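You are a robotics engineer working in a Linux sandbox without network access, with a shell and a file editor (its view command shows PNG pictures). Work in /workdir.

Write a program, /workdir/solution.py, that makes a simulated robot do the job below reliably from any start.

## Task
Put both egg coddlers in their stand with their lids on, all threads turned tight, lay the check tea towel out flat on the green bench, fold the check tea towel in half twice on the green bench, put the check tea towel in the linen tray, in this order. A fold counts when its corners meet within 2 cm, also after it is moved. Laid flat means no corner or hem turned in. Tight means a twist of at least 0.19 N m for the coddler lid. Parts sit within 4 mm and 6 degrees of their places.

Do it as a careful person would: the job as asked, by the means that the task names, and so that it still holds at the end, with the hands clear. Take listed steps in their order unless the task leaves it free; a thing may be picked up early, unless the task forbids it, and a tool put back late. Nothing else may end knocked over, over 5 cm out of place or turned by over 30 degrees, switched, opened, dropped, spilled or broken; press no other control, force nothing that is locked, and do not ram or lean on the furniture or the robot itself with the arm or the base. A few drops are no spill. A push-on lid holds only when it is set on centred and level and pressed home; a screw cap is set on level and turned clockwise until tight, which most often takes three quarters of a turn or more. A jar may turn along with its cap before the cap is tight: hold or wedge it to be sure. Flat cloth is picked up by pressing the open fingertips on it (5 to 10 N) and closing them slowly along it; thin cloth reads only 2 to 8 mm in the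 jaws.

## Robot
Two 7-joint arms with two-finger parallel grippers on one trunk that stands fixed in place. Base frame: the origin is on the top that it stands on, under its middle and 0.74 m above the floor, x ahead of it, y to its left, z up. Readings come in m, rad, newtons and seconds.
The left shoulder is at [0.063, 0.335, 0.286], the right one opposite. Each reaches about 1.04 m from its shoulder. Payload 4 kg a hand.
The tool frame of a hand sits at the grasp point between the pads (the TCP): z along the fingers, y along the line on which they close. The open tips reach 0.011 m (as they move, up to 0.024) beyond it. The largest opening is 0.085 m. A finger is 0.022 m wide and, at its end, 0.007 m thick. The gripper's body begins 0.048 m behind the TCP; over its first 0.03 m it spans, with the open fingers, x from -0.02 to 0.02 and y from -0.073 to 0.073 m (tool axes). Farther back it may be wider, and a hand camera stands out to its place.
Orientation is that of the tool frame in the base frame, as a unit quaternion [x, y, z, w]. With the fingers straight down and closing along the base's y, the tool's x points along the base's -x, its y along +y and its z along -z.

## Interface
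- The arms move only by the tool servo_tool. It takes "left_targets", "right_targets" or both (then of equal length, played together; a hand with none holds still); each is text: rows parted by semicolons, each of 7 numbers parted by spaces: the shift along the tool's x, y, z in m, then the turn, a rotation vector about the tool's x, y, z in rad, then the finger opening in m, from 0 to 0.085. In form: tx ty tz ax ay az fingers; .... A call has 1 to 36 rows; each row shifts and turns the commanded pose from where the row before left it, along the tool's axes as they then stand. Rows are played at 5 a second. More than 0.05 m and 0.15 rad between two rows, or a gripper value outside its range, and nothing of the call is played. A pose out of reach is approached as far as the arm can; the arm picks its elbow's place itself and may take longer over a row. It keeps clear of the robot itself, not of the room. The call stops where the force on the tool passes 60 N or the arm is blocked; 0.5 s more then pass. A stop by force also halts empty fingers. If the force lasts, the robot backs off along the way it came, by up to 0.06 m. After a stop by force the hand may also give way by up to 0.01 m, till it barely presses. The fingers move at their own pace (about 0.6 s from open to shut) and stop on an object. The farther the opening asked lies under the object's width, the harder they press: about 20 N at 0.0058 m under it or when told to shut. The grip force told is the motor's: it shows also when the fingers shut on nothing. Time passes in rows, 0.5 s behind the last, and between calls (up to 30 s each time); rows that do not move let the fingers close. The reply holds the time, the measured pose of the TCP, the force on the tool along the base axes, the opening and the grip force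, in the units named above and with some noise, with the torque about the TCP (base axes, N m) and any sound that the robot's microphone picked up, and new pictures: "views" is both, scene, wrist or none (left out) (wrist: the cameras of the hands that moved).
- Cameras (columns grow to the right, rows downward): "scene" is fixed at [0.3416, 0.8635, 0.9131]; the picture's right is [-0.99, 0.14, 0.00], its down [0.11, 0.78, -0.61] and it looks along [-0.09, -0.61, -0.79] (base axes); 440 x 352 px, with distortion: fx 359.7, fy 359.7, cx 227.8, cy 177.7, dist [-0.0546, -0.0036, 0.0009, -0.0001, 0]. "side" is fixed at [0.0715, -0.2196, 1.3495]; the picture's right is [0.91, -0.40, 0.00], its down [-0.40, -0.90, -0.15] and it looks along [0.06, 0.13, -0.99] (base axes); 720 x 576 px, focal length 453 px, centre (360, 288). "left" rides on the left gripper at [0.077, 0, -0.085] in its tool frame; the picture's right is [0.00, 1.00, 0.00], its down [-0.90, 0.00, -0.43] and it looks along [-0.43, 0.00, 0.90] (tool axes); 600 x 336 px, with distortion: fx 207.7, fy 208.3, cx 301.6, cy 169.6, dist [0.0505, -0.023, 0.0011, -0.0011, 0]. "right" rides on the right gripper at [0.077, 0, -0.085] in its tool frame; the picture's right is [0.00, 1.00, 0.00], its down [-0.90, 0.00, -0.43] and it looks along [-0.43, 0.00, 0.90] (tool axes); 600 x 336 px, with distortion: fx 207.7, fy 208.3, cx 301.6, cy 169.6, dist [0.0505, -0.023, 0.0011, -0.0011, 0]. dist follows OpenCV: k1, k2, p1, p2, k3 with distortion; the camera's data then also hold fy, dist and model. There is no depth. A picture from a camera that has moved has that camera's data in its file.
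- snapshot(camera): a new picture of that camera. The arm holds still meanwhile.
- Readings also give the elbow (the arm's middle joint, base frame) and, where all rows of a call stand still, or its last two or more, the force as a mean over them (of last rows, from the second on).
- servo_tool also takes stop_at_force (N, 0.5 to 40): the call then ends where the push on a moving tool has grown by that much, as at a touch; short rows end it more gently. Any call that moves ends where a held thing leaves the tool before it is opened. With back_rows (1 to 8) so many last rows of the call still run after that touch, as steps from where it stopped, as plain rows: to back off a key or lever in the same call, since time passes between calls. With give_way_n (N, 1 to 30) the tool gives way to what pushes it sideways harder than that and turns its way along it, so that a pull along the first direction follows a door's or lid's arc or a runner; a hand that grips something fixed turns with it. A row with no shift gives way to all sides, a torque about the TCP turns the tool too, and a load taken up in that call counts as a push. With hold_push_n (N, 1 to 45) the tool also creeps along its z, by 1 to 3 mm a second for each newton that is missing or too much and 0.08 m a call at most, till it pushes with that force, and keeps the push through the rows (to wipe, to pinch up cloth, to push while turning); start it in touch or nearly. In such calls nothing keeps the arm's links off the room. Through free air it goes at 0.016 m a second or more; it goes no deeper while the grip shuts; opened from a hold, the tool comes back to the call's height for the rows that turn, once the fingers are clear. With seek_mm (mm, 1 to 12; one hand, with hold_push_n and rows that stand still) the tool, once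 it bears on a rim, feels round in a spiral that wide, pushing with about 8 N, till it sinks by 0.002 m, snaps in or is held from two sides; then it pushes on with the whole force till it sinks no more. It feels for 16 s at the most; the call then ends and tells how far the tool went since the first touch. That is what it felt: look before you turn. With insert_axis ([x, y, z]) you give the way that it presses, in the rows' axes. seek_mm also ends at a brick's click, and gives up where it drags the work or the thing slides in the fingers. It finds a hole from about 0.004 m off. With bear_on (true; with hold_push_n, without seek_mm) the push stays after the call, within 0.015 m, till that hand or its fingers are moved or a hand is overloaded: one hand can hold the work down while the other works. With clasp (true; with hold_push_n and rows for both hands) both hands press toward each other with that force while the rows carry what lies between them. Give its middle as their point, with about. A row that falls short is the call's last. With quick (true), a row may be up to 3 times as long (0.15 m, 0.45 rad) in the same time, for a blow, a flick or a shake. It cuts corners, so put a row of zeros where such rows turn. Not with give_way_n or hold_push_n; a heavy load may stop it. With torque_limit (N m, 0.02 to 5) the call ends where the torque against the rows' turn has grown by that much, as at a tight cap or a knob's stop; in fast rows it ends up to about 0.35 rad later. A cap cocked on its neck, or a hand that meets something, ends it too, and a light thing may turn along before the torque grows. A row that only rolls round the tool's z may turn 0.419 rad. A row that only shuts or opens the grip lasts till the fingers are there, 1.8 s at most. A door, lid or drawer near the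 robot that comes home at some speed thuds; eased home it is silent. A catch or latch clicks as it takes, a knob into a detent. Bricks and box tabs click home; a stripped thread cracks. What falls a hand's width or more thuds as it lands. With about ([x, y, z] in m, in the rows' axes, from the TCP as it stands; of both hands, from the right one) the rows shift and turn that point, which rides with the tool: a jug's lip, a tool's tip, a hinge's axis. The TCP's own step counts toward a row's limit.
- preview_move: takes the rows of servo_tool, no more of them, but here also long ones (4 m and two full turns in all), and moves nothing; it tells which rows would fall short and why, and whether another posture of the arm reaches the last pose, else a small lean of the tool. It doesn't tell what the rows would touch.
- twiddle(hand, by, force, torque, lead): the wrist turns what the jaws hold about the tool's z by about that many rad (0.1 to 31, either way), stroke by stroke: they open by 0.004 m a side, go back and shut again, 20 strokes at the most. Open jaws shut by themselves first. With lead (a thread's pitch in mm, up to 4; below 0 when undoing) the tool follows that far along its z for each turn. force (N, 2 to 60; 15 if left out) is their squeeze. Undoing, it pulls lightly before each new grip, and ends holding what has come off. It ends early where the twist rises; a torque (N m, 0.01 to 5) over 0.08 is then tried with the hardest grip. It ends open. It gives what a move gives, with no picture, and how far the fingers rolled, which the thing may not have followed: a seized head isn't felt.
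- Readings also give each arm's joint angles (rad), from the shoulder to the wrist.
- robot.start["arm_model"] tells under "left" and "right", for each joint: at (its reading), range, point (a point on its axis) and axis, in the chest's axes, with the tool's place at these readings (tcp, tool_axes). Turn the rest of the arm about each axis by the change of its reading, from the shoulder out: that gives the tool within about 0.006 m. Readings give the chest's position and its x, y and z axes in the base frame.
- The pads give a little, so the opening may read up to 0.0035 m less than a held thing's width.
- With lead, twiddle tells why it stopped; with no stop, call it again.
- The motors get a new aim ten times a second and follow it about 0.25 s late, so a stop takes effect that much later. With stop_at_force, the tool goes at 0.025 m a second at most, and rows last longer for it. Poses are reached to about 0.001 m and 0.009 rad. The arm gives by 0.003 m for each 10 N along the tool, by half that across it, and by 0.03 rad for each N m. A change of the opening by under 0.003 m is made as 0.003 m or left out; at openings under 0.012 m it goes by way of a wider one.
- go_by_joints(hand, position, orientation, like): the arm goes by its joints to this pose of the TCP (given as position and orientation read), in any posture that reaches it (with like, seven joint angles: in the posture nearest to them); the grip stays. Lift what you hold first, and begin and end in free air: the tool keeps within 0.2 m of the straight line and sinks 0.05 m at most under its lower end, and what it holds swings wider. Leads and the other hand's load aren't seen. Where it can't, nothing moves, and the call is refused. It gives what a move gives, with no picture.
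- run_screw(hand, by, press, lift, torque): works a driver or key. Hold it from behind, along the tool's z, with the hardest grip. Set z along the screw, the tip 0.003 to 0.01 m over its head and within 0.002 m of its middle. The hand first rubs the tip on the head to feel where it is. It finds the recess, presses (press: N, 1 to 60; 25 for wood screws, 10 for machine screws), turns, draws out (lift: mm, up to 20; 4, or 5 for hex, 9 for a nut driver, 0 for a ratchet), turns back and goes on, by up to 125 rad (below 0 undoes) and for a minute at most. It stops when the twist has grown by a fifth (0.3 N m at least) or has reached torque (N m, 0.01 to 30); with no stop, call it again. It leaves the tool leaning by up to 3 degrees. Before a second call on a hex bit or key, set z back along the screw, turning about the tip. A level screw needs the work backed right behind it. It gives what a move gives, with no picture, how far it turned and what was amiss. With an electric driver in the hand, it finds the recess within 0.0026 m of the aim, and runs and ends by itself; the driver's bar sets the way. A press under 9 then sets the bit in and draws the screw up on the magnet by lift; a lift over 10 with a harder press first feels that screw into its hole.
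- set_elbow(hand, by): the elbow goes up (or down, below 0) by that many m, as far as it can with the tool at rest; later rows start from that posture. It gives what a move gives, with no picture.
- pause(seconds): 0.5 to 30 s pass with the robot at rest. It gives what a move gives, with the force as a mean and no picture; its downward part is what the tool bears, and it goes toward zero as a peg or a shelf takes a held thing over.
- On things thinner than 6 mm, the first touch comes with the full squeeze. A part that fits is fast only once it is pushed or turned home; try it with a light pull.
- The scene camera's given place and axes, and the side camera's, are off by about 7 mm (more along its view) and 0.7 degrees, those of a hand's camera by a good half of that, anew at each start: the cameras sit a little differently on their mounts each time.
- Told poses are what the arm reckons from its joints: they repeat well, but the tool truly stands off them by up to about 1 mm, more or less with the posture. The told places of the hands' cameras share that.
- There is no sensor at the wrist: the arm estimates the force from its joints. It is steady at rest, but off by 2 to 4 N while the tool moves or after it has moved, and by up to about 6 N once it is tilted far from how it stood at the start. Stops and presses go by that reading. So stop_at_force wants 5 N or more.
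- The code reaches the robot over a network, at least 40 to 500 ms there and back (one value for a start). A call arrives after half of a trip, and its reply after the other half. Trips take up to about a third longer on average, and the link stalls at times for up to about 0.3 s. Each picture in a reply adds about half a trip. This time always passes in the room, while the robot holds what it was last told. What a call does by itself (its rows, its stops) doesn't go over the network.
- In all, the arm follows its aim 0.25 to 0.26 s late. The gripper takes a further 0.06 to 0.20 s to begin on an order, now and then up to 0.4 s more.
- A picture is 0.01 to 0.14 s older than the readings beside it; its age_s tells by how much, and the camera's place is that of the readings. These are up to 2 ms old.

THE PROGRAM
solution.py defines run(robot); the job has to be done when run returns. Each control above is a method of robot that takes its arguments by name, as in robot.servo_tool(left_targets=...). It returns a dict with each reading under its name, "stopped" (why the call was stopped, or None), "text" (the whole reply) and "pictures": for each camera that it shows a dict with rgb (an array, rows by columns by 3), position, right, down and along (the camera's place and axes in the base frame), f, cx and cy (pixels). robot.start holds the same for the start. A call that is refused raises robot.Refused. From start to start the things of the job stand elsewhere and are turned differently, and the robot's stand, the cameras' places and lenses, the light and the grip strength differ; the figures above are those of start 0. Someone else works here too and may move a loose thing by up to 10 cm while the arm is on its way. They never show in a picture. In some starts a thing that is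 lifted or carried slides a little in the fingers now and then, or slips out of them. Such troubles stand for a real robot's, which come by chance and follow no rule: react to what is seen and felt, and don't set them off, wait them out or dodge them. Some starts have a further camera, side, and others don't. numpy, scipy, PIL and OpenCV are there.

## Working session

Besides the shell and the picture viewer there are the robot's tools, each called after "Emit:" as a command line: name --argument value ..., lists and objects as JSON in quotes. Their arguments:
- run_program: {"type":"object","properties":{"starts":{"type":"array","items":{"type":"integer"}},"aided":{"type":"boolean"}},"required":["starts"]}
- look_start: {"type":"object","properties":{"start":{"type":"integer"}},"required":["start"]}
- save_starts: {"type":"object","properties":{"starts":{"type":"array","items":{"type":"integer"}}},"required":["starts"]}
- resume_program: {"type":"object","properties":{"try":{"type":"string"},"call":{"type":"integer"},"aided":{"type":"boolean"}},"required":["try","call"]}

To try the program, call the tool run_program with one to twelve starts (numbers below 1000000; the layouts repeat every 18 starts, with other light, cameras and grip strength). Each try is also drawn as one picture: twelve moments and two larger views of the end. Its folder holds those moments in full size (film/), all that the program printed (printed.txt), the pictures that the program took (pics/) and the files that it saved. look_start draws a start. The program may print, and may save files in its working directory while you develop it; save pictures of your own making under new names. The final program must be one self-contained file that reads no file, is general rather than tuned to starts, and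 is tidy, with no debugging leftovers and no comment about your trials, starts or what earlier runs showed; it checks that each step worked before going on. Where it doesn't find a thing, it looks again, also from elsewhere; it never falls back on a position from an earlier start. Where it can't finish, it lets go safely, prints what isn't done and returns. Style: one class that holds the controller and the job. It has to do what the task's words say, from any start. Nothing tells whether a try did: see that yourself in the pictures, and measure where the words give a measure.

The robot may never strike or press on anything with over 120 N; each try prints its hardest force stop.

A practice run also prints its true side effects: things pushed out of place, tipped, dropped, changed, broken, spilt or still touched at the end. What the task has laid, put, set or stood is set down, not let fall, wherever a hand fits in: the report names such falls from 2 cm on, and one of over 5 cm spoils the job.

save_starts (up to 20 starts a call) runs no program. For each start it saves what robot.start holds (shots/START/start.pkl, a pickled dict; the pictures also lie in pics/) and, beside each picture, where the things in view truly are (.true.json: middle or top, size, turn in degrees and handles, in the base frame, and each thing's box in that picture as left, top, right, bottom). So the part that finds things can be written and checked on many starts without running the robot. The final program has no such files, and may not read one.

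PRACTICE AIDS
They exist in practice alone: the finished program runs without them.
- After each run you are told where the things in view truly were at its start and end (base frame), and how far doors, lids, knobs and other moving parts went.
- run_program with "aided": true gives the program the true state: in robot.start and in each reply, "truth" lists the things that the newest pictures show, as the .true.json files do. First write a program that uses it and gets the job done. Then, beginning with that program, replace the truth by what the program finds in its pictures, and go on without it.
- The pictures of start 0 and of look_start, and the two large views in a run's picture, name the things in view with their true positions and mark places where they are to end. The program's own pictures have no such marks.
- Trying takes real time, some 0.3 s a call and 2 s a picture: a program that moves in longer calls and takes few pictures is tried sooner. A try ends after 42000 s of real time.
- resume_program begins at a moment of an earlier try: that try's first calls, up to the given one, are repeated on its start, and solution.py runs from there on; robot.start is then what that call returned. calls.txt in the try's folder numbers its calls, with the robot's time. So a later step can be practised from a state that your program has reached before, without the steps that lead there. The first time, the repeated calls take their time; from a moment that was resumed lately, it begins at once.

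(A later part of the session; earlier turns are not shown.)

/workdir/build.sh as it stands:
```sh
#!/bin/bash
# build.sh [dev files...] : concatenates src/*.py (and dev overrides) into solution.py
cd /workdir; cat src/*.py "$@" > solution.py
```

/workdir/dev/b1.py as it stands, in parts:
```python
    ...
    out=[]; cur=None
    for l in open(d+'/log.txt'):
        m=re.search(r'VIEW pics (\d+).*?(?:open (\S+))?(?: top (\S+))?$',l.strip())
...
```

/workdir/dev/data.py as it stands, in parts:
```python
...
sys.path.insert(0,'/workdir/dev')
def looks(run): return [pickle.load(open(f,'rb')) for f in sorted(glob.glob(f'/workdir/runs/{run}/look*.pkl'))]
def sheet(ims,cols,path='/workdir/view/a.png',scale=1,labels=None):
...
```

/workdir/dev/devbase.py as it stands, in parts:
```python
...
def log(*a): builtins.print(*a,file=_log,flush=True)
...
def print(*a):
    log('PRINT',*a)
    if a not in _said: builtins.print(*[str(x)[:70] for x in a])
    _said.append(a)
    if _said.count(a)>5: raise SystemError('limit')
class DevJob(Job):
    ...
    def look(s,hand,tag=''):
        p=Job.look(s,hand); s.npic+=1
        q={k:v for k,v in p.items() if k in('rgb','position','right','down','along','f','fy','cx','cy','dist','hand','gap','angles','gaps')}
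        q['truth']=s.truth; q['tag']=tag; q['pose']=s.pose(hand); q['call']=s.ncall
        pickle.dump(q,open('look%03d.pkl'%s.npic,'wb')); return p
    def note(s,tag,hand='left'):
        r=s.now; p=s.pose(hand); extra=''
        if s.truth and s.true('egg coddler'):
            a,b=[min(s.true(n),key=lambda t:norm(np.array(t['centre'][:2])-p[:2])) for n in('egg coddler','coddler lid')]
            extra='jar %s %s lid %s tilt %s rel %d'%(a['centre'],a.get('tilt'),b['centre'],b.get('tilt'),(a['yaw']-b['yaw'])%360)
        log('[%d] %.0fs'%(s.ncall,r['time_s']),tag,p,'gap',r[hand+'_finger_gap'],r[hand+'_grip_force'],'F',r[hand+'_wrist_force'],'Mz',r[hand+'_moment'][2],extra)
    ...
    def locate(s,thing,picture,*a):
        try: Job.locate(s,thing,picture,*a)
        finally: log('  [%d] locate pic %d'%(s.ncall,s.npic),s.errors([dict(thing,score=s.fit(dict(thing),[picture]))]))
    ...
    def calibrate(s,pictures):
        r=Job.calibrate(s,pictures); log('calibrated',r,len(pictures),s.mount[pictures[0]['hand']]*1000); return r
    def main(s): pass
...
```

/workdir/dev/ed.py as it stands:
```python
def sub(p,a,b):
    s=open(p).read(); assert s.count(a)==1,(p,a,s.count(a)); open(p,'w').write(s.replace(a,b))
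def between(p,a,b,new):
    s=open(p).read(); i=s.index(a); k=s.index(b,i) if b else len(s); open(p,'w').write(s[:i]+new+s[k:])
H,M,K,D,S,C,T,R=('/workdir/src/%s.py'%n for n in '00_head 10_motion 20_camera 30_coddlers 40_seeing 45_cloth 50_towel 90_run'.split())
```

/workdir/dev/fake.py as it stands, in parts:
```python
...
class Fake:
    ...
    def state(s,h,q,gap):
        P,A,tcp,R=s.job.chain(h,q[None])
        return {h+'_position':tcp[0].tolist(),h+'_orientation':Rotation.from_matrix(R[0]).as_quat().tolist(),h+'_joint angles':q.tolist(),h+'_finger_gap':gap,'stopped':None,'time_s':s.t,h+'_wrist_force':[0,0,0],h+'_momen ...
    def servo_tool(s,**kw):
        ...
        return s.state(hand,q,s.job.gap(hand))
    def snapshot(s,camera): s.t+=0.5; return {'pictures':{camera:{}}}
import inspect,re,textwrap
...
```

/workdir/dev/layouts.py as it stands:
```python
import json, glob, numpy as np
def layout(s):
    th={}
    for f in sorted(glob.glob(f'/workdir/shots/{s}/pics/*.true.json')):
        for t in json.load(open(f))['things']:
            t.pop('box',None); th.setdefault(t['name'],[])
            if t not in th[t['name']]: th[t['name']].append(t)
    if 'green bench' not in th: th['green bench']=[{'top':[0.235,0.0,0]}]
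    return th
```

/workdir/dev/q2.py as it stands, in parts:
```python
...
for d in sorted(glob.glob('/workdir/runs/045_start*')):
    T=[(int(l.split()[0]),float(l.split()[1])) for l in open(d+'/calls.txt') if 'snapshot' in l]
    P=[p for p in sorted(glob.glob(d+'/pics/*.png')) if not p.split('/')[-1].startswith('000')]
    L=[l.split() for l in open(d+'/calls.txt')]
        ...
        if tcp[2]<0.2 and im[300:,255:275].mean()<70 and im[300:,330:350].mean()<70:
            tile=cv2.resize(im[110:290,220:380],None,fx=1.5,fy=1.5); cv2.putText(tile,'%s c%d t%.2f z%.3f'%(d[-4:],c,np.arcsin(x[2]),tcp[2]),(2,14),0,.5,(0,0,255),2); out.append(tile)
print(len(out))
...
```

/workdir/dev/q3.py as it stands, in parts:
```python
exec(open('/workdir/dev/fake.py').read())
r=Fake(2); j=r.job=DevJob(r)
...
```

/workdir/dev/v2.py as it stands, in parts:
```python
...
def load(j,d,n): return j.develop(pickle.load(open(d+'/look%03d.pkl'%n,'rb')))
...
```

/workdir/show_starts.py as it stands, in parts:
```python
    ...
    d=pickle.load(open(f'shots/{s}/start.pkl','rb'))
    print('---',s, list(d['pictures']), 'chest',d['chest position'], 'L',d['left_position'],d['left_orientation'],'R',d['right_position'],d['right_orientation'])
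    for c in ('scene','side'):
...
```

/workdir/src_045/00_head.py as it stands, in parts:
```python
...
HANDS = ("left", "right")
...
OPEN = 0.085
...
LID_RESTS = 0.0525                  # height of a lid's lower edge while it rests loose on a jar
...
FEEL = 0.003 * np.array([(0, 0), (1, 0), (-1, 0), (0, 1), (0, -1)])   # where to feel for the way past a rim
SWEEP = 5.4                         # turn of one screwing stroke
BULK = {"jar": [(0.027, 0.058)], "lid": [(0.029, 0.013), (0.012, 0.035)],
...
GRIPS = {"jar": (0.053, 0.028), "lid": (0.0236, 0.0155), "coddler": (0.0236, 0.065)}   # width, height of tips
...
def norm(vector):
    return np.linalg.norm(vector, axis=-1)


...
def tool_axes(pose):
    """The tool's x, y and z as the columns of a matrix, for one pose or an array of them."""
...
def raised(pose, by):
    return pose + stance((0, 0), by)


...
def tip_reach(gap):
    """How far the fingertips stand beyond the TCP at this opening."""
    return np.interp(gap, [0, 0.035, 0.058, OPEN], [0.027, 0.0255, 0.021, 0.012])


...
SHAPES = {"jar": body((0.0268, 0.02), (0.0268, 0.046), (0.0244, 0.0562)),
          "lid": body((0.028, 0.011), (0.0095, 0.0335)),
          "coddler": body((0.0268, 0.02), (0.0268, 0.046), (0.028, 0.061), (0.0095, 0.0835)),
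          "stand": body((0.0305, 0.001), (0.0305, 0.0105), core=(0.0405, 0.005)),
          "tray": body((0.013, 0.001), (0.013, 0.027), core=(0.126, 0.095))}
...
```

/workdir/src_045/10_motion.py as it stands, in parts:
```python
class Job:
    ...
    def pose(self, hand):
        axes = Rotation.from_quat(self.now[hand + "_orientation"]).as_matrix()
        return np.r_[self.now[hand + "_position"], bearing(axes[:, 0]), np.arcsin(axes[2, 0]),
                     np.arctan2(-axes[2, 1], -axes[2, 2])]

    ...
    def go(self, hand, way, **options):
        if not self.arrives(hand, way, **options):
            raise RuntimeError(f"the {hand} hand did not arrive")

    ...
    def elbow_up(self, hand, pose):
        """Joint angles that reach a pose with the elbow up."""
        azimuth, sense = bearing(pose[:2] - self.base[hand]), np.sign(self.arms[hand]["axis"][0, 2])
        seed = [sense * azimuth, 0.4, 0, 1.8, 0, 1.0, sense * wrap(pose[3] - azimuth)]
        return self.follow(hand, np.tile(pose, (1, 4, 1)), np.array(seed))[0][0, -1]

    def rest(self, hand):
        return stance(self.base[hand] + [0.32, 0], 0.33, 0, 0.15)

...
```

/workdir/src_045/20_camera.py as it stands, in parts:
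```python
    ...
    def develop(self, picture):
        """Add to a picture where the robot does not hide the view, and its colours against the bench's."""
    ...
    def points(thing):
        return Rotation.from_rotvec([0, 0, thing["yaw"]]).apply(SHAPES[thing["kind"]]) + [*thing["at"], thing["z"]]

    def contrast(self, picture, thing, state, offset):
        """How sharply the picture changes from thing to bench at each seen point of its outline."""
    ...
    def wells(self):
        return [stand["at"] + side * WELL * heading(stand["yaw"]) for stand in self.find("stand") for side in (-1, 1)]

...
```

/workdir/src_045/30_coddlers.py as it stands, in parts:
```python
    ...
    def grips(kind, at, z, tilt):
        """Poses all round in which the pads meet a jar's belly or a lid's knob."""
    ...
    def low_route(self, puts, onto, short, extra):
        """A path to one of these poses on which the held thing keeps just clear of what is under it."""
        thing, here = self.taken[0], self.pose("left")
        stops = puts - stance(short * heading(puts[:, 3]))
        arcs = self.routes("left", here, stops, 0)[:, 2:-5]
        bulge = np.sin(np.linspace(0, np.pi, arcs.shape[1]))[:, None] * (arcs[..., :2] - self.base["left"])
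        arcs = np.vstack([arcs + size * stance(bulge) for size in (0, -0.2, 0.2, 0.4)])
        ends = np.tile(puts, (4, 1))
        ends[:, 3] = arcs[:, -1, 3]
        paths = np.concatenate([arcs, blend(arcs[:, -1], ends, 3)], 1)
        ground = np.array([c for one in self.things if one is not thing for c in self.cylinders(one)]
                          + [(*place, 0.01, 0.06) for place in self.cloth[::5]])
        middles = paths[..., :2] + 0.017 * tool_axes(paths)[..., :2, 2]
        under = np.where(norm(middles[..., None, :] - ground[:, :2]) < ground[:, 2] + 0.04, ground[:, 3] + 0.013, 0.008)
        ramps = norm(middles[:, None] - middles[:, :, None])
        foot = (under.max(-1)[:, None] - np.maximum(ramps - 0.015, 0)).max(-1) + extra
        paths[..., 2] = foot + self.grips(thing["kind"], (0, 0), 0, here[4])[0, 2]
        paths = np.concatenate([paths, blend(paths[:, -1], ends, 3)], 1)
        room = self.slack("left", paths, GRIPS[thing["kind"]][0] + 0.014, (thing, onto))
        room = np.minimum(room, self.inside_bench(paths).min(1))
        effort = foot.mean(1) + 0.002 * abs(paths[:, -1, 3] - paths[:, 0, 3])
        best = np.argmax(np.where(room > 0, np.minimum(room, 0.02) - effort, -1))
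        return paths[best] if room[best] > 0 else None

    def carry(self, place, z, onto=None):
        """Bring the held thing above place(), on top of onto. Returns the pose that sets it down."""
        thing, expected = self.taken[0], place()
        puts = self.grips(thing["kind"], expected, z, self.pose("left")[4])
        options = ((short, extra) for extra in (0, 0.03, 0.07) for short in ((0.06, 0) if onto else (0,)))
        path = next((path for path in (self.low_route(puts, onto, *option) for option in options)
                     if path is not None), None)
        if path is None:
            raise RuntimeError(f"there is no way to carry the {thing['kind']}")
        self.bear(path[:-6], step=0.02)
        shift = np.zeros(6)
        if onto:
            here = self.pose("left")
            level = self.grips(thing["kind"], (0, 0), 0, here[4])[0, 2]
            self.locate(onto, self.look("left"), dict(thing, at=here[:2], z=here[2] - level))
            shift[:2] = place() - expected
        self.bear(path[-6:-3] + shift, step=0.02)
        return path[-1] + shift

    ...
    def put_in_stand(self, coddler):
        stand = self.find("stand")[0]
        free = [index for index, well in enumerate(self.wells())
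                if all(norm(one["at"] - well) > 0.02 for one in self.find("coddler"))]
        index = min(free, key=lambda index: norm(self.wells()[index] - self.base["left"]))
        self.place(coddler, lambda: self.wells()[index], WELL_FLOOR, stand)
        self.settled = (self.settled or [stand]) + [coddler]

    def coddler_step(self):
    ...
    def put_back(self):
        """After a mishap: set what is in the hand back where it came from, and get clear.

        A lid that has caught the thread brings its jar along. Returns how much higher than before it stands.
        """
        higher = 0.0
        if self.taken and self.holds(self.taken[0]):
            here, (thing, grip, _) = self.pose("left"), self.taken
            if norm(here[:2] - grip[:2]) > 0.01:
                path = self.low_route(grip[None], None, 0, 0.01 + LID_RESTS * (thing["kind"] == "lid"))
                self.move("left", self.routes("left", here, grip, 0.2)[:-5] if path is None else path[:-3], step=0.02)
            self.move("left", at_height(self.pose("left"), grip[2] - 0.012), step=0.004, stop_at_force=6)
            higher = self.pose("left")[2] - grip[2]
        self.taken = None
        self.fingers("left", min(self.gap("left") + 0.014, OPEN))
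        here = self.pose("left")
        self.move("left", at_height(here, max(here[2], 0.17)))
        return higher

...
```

View /workdir/view/a.png

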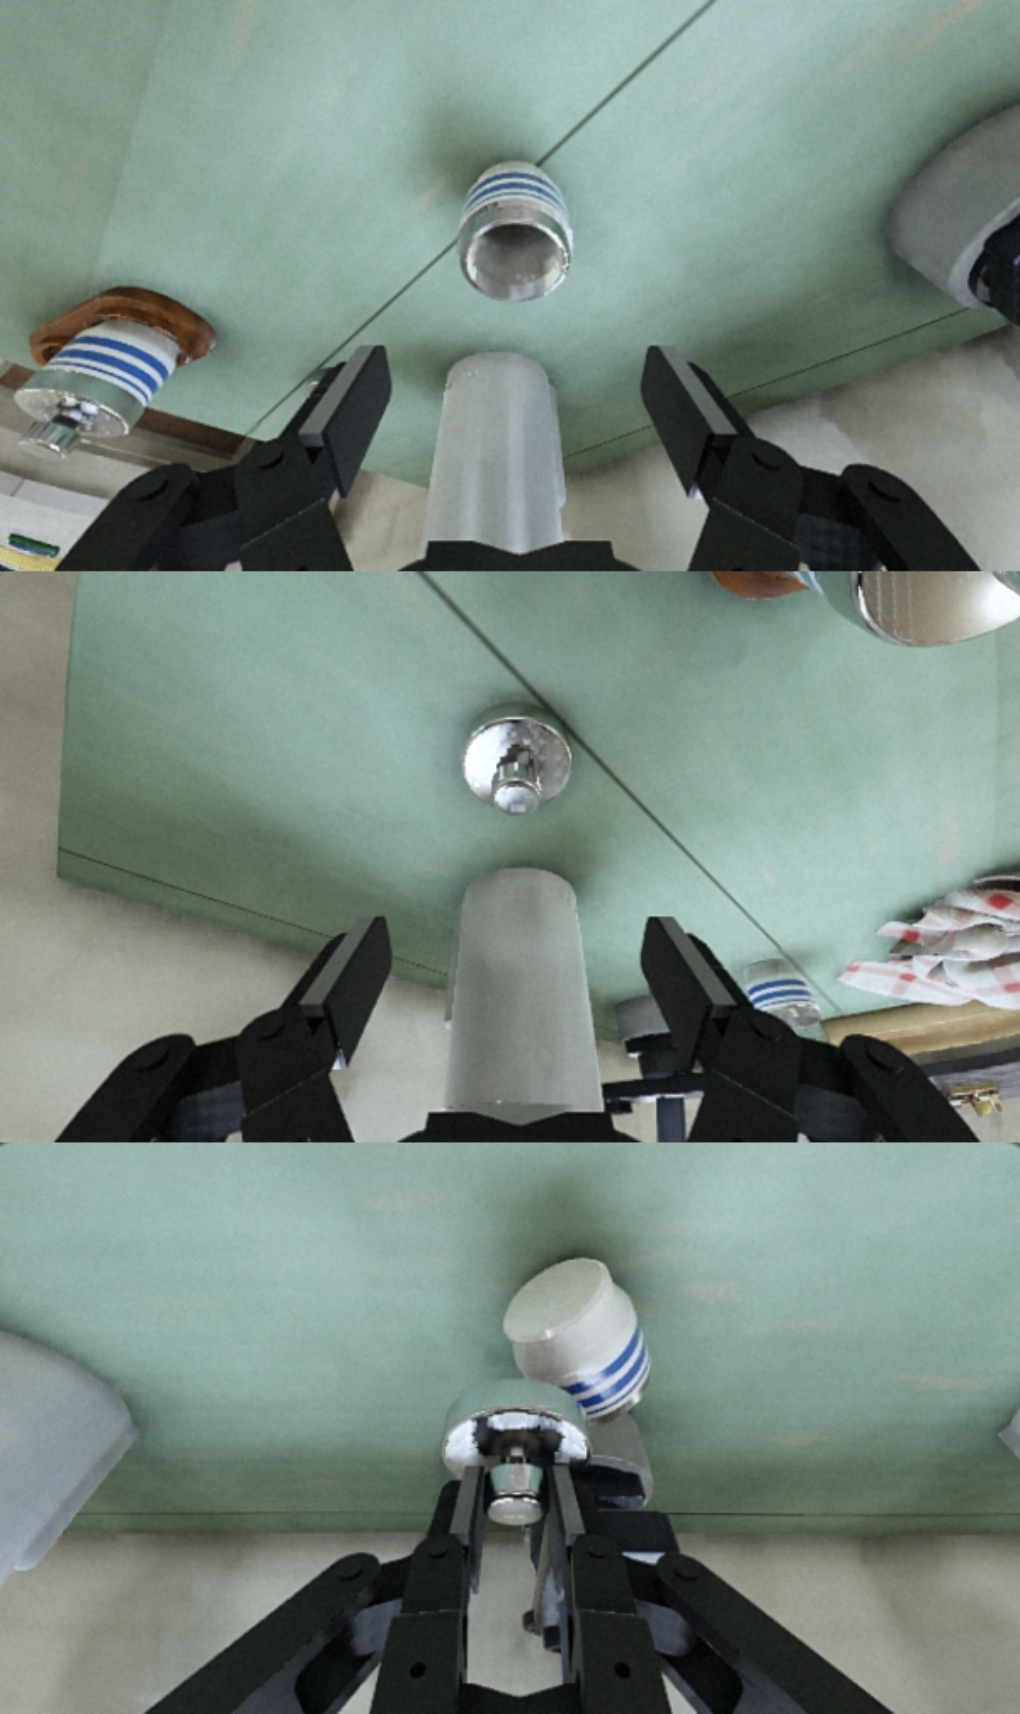

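```bash
cd /workdir; cat > /tmp/e.py <<'E'
exec(open('/workdir/dev/ed.py').read())
sub(H,"SWEEP = 5.4 ","CLEAR = 0.015                       # room under a carried thing, which may slide down in the fingers\nSWEEP = 5.4 ")
sub(K,'''        return Rotation.from_rotvec([0, 0, thing["yaw"]]).apply(SHAPES[thing["kind"]]) + [*thing["at"], thing["z"]]
''','''        turn = Rotation.from_rotvec([*thing.get("lean", (0, 0)), thing["yaw"]])
        return turn.apply(SHAPES[thing["kind"]]) + [*thing["at"], thing["z"]]
''')
sub(D,'''        under = np.where(norm(middles[..., None, :] - ground[:, :2]) < ground[:, 2] + 0.04, ground[:, 3] + 0.013, 0.008)
        ramps = norm(middles[:, None] - middles[:, :, None])
        foot = (under.max(-1)[:, None] - np.maximum(ramps - 0.015, 0)).max(-1) + extra
''','''        under = np.where(norm(middles[..., None, :] - ground[:, :2]) < ground[:, 2] + 0.04, ground[:, 3], 0).max(-1)
        stride = np.maximum(norm(np.diff(middles, axis=1)).max(1), 0.015)[:, None, None]
        ramps = np.maximum(norm(middles[:, None] - middles[:, :, None]) - stride, 0)
        foot = (under[:, None] - ramps).max(-1) + CLEAR + extra
''')
sub(D,'''    def carry(self, place, z, onto=None):''','''    def swing(self, picture):
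        """The angle by which the held coddler's foot has swung toward the camera, about the pads."""
        here = self.pose("left")
        axes = tool_axes(here)
        pads = here[:3] + (tip_reach(GRIPS["coddler"][0]) - 0.009) * axes[:, 2]
        depth = pads[2] - here[2] + self.grips("coddler", (0, 0), 0, here[4])[0, 2]

        def match(angle, slid):
            foot = pads - Rotation.from_rotvec(angle * axes[:, 1]).apply([0, 0, depth + slid])
            swung = dict(kind="coddler", z=foot[2], lean=angle * axes[:2, 1])
            return self.contrast(picture, swung, np.r_[foot[:2], 0], 3).sum()

        return max(product(np.linspace(-0.5, 0.5, 21), (0, 0.004, 0.008)), key=lambda guess: match(*guess))[0]

    def carry(self, place, z, onto=None):''')
sub(D,'''            here = self.pose("left")
            level = self.grips(thing["kind"], (0, 0), 0, here[4])[0, 2]
            self.locate(onto, self.look("left"), dict(thing, at=here[:2], z=here[2] - level))
''','''            here, picture = self.pose("left"), self.look("left")
            swung = self.swing(picture) if thing["kind"] == "coddler" else 0
            self.note("swing %.2f" % swung)
            if abs(swung) > 0.17:
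                self.taken[1][4] -= swung       # so that it is put back upright
                raise RuntimeError("the coddler has swung in the fingers")
            level = self.grips(thing["kind"], (0, 0), 0, here[4])[0, 2]
            self.locate(onto, picture, dict(thing, at=here[:2], z=here[2] - level))
''')
sub(D,'''        self.settled = (self.settled or [stand]) + [coddler]
''','''        self.go("left", raised(self.pose("left"), 0.01), grip=OPEN)
        self.locate(coddler, self.look("left"))
        self.note("off the well %.4f" % norm(coddler["at"] - self.wells()[index]))
        if norm(coddler["at"] - self.wells()[index]) > 0.006:
            raise RuntimeError("a coddler does not stand in its well")
        self.settled = (self.settled or [stand]) + [coddler]
''')
sub(D,'''                path = self.low_route(grip[None], None, 0, 0.01 + LID_RESTS * (thing["kind"] == "lid"))
''','''                puts = self.grips(thing["kind"], thing["at"], thing["z"], grip[4])
                path = self.low_route(puts, None, 0, 0.003 + LID_RESTS * (thing["kind"] == "lid"))
''')
E
python3 /tmp/e.py; ./build.sh dev/devbase.py; cat > dev/q4.py <<'E'
exec(open('/workdir/dev/fake.py').read())
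import glob
def tcp_of(j):
    r,dn,al=[np.array(j[k]) for k in('right','down','along')]
    y=r; z=-0.43*dn+0.903*al; z/=np.linalg.norm(z); x=np.cross(y,z)
    return np.r_[np.array(j['position'])-0.077*x+0.085*z,np.arctan2(x[1],x[0]),np.arcsin(x[2]),0]
def pic(j,r,p,gap):
    d=json.load(open(p[:-4]+'.json')); pose=tcp_of(d); d={k:(np.array(v) if isinstance(v,list) else v) for k,v in d.items()}
    d['rgb']=cv2.imread(p)[...,::-1].copy()
    for h,q in (('left',pose),('right',j.rest('right'))): j.now.update(r.state(h,j.elbow_up(h,q),gap))
    d.update(hand='left',gaps={h:gap for h in HANDS},angles={h:np.array([j.now[h+'_joint angles']]) for h in HANDS})
    return j.develop(d)
def both(j,p):
    sc={}; old=j.contrast
    def c(pp,t,st,o):
        v=old(pp,t,st,o); a=round(float(np.dot(t['lean'],tool_axes(j.pose('left'))[:2,1])),2); sc[a]=max(sc.get(a,-99),v.sum()); return v
    j.contrast=c; s=j.swing(p); del j.contrast
    return '%.2f | '%s+' '.join('%2.0f'%v for v in sc.values())
HELD={1046:[102],1047:[111,186],1049:[92,166],1050:[93],1057:[176],1058:[90,172,247],1060:[94,170],1061:[90]}
for st,cs in HELD.items():
    d='/workdir/runs/045_start%d'%st; r=Fake(st%18); j=r.job=DevJob(r); j.bench=dict(back=-.15,front=.5,left=.55,right=-.55)
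    T=[int(l.split()[0]) for l in open(d+'/calls.txt') if 'snapshot' in l]
    P=[p for p in sorted(glob.glob(d+'/pics/*.png')) if not p.split('/')[-1].startswith('000')]
    ok=j.calibrate([pic(j,r,p,OPEN) for p in [p for p in P if 'left' in p][:5]])
    for c in cs: builtins.print(st,c,ok,both(j,pic(j,r,P[T.index(c)],.0236)),flush=True)
for d in sorted(glob.glob('/workdir/runs/044_start*')):
    st=int(d[-4:]); r=Fake(st%18); j=r.job=DevJob(r)
    m=[l for l in open(d+'/log.txt') if l.startswith('calibrated')][-1]; j.mount['left']=np.array(m[m.index('[')+1:m.index(']')].split(),float)/1000
    for f in sorted(glob.glob(d+'/look*.pkl'))[:45]:
        q=pickle.load(open(f,'rb'))
        if q['hand']=='left' and abs(q['gaps']['left']-.0236)<.003 and q['pose'][2]>0.118+.012*abs(q['pose'][4]) and q['pose'][2]<.2:
            j.now.update(r.state('left',q['angles']['left'][0],.0236)); a=Rotation.from_matrix(tool_axes(q['pose'])); j.now['left_position']=q['pose'][:3]; j.now['left_orientation']=a.as_quat()
            builtins.print(st,f[-7:-4],'t%.2f z%.3f'%(q['pose'][4],q['pose'][2]),both(j,j.develop(q)),flush=True)
E
python3 dev/q4.py
```

```text
1046 102 True 0.00 |  0  0  0  1  7  9 -2 -0  3 18 26 26 20  7  5  4  3  3  4  4  3
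1047 111 True 0.00 |  6  3 -3 -4 -1  1  4  7 16 21 21 19 17 12  6  3  2  1  1  1  1
1047 186 True 0.30 | -0 -0  0  0  0  0 -0 -0 -0 -0 -0 -0 -0  0  0  0  0  0  0 -0 -0
1049 92 True 0.00 |  0  0  0  6 12  6 -4  2  9 18 21 19  9  3  3  2  2  2  2  2  2
1049 166 True -0.05 | -0  0  1  7 12  3 -2  6 13 23 22 19  9  6  6  5  3  3  3  3  3
1050 93 True -0.05 | -1 -2  0  9 17  6  0  9 16 27 26 19 10  7  7  6  5  4  4  4  3
1057 176 True 0.00 |  1  1  0  2  5  1 -5  1  7 17 18 15  6  2  2  2  2  1  1  2  2
1058 90 True -0.50 | 14 13  9  3  2  1  1  0  1  0  0  0  0  0  0  1  0  1  1  0  0
1058 172 True 0.00 |  1  1  1  4 11  8 -2  3  8 18 19 17  8  5  4  4  3  2  3  2  2
1058 247 True -0.05 |  1  1  0  4  9  3 -4  5 13 24 24 21  9  5  5  4  3  3  3  2  2
1060 94 True 0.00 |  0  1  1  2  8 10 -1  0  6 19 25 25 18  8  5  5  4  4  4  4  3
1060 170 True 0.00 |  0  0  2  5 13  8 -1  5 12 24 24 20  9  6  5  4  4  4  3  3  3
1061 90 True 0.00 |  1  1  4 10  9 -4 -2  3 10 20 21 17 10  5  4  3  3  2  3  2  2
1027 022 t0.01 z0.125 0.00 |  1  2  3  9 14  4 -5  3 10 23 23 19  8  5  4  4  3  3  3  2  2
1027 030 t0.00 z0.125 0.00 |  0  0  0  1  8 10 -5 -2  6 20 23 22 13  6  5  4  3  3  3  2  3
1030 021 t-0.31 z0.164 0.05 |  6  4 -3 -6 -2  1  6 10 19 25 26 27 22 20 15 10  6  5  4  4  3
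1030 029 t-0.30 z0.125 0.00 |  3  2  1  5  8 10 12 14 20 25 26 25 21 19 15 10  7  6  5  5  4
1032 022 t0.00 z0.124 -0.05 | -0  0  2 10 15  3  2  7 15 26 25 20  9  6  6  4  4  4  3  3  3
1032 030 t0.00 z0.124 -0.05 | -1 -1  1 10 16  5  1  7 14 23 23 18  7  5  5  3  3  3  3  2  2
1033 022 t-0.00 z0.123 0.00 |  1  1  3  9 11 -2 -7  1 10 22 24 21 12  6  5  5  4  4  3  3  3
1033 030 t0.00 z0.123 0.00 |  1  1 -0  6 12  5 -5  2  9 20 22 20 10  5  4  4  4  3  3  3  3
1034 022 t-0.30 z0.165 0.00 |  4 -0 -6 -1  1  3  3  4  7  7 10 10  9  7  2  2  2  2  2  2  2
1034 030 t0.01 z0.124 0.00 |  0  1  3 10 16  5 -2  6 13 25 25 19  7  4  4  3  3  2  2  2  2
1035 023 t0.00 z0.124 -0.05 | -0  0  2  9 13  1  1  6 17 27 26 21  9  6  5  4  4  3  3  2  2
1035 031 t0.00 z0.124 0.00 | -0  1  3 11 16  5 -1  7 14 24 25 21 11  6  6  6  5  4  4  3  4
1036 022 t0.00 z0.124 0.00 |  0  0 -1  2  9 10 -2  3  9 16 16 11  5  5  3  4  3  3  3  3  2
1036 030 t0.00 z0.180 0.00 | -0 -0 -1  0  7  6 -5 -4  4 14 16 12  2  1  1  1  0 -0 -1 -1 -2
1037 023 t-0.00 z0.124 0.00 |  1  1  3  8 10 -1 -5  2 13 25 25 20  7  5  4  4  4  3  3  3  2
1037 031 t0.00 z0.124 -0.05 |  1  2  4 10 15  5 -3  5 12 23 22 17  7  6  4  4  4  3  3  2  2
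1038 020 t-0.30 z0.127 0.00 |  3 -6 -8 -3 -0  2  5 13 20 22 22 20 17 13  7  3  2  2  1  1  1
1038 027 t-0.30 z0.125 -0.05 |  3  2 -2  4  8  9 11 13 22 25 25 23 19 16 13  8  5  4  3  3  2
1040 021 t-0.00 z0.123 0.00 | -0  0  1  8 13  8 -3  4 10 21 22 19  9  5  5  4  4  4  3  3  4
1040 029 t0.01 z0.124 0.00 | -1 -0  3  6 11  7 -3  3 12 27 28 24 11  7  6  5  5  4  5  4  4
1042 021 t-0.00 z0.124 0.00 |  0 -0 -0  4 13 11  0  4  7 21 29 29 23 10  8  6  6  5  4  3  3
1042 029 t0.00 z0.122 0.00 |  1  1  3  9 17  8  0  7 13 24 27 24 14  8  7  6  5  4  4  3  3
1043 020 t0.01 z0.123 0.00 |  1  1  1  4 11  7 -2  5  8 17 19 17  9  4  4  3  3  2  2  2  2
1043 034 t0.00 z0.124 0.00 |  1 -0 -1  1 10 10 -5 -0  6 18 24 22 16  7  5  5  5  5  4  4  3
```

```bash
cd /workdir; sed -i 's/np.linspace(-0.5, 0.5, 21), (0, 0.004, 0.008)/np.linspace(-0.7, 0.7, 29), (0, 0.004, 0.008, 0.012)/' src/30_coddlers.py; ./build.sh dev/devbase.py; python3 - <<'E'
src=open('/workdir/dev/q4.py').read().split("HELD=")[0]
exec(src)
out=[]
for st,c in ((1047,186),(1058,90),(1047,111)):
    d='/workdir/runs/045_start%d'%st; r=Fake(st%18); j=r.job=DevJob(r); j.bench=dict(back=-.15,front=.5,left=.55,right=-.55)
    T=[int(l.split()[0]) for l in open(d+'/calls.txt') if 'snapshot' in l]
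    P=[p for p in sorted(glob.glob(d+'/pics/*.png')) if not p.split('/')[-1].startswith('000')]
    ok=j.calibrate([pic(j,r,p,OPEN) for p in [p for p in P if 'left' in p][:5]])
    p=pic(j,r,P[T.index(c)],.0236); builtins.print(st,j.mount['left'],both(j,p))
    im=p['rgb'][...,::-1].copy(); im[p['seen']<.5,2]=160
    out.append(cv2.resize(np.vstack([im[110:290,220:380],np.uint8(255*p['grey'])[110:290,220:380,None].repeat(3,2)]),None,fx=2.5,fy=2.5))
cv2.imwrite('/workdir/view/a.png',np.hstack(out))
E
```

```text
1047 [-0.0012  0.0043  0.0011 -0.0034 -0.0069  0.0074] -0.70 | 16 12  3  0  0 -0  0  0  0  0 -0  0 -0 -0 -0 -0  0  0  0  0  0  0  0 -0  0  0  0  0  0
1058 [ 0.004   0.0003 -0.0032 -0.0015 -0.0021  0.0009] -0.50 |  4  9 12 14 14 13  9  4  2  2  1  1  1  1  1  1  0  1  1  1  1  1  1  0  0  1  1  1  1
1047 [-0.0012  0.0043  0.0011 -0.0034 -0.0069  0.0074] -0.05 |  0 -1  2  8  6  3 -3 -3 -1  1  4 10 19 22 21 19 17 12  6  3  2  1  1  1  1  2  1  1  1
```

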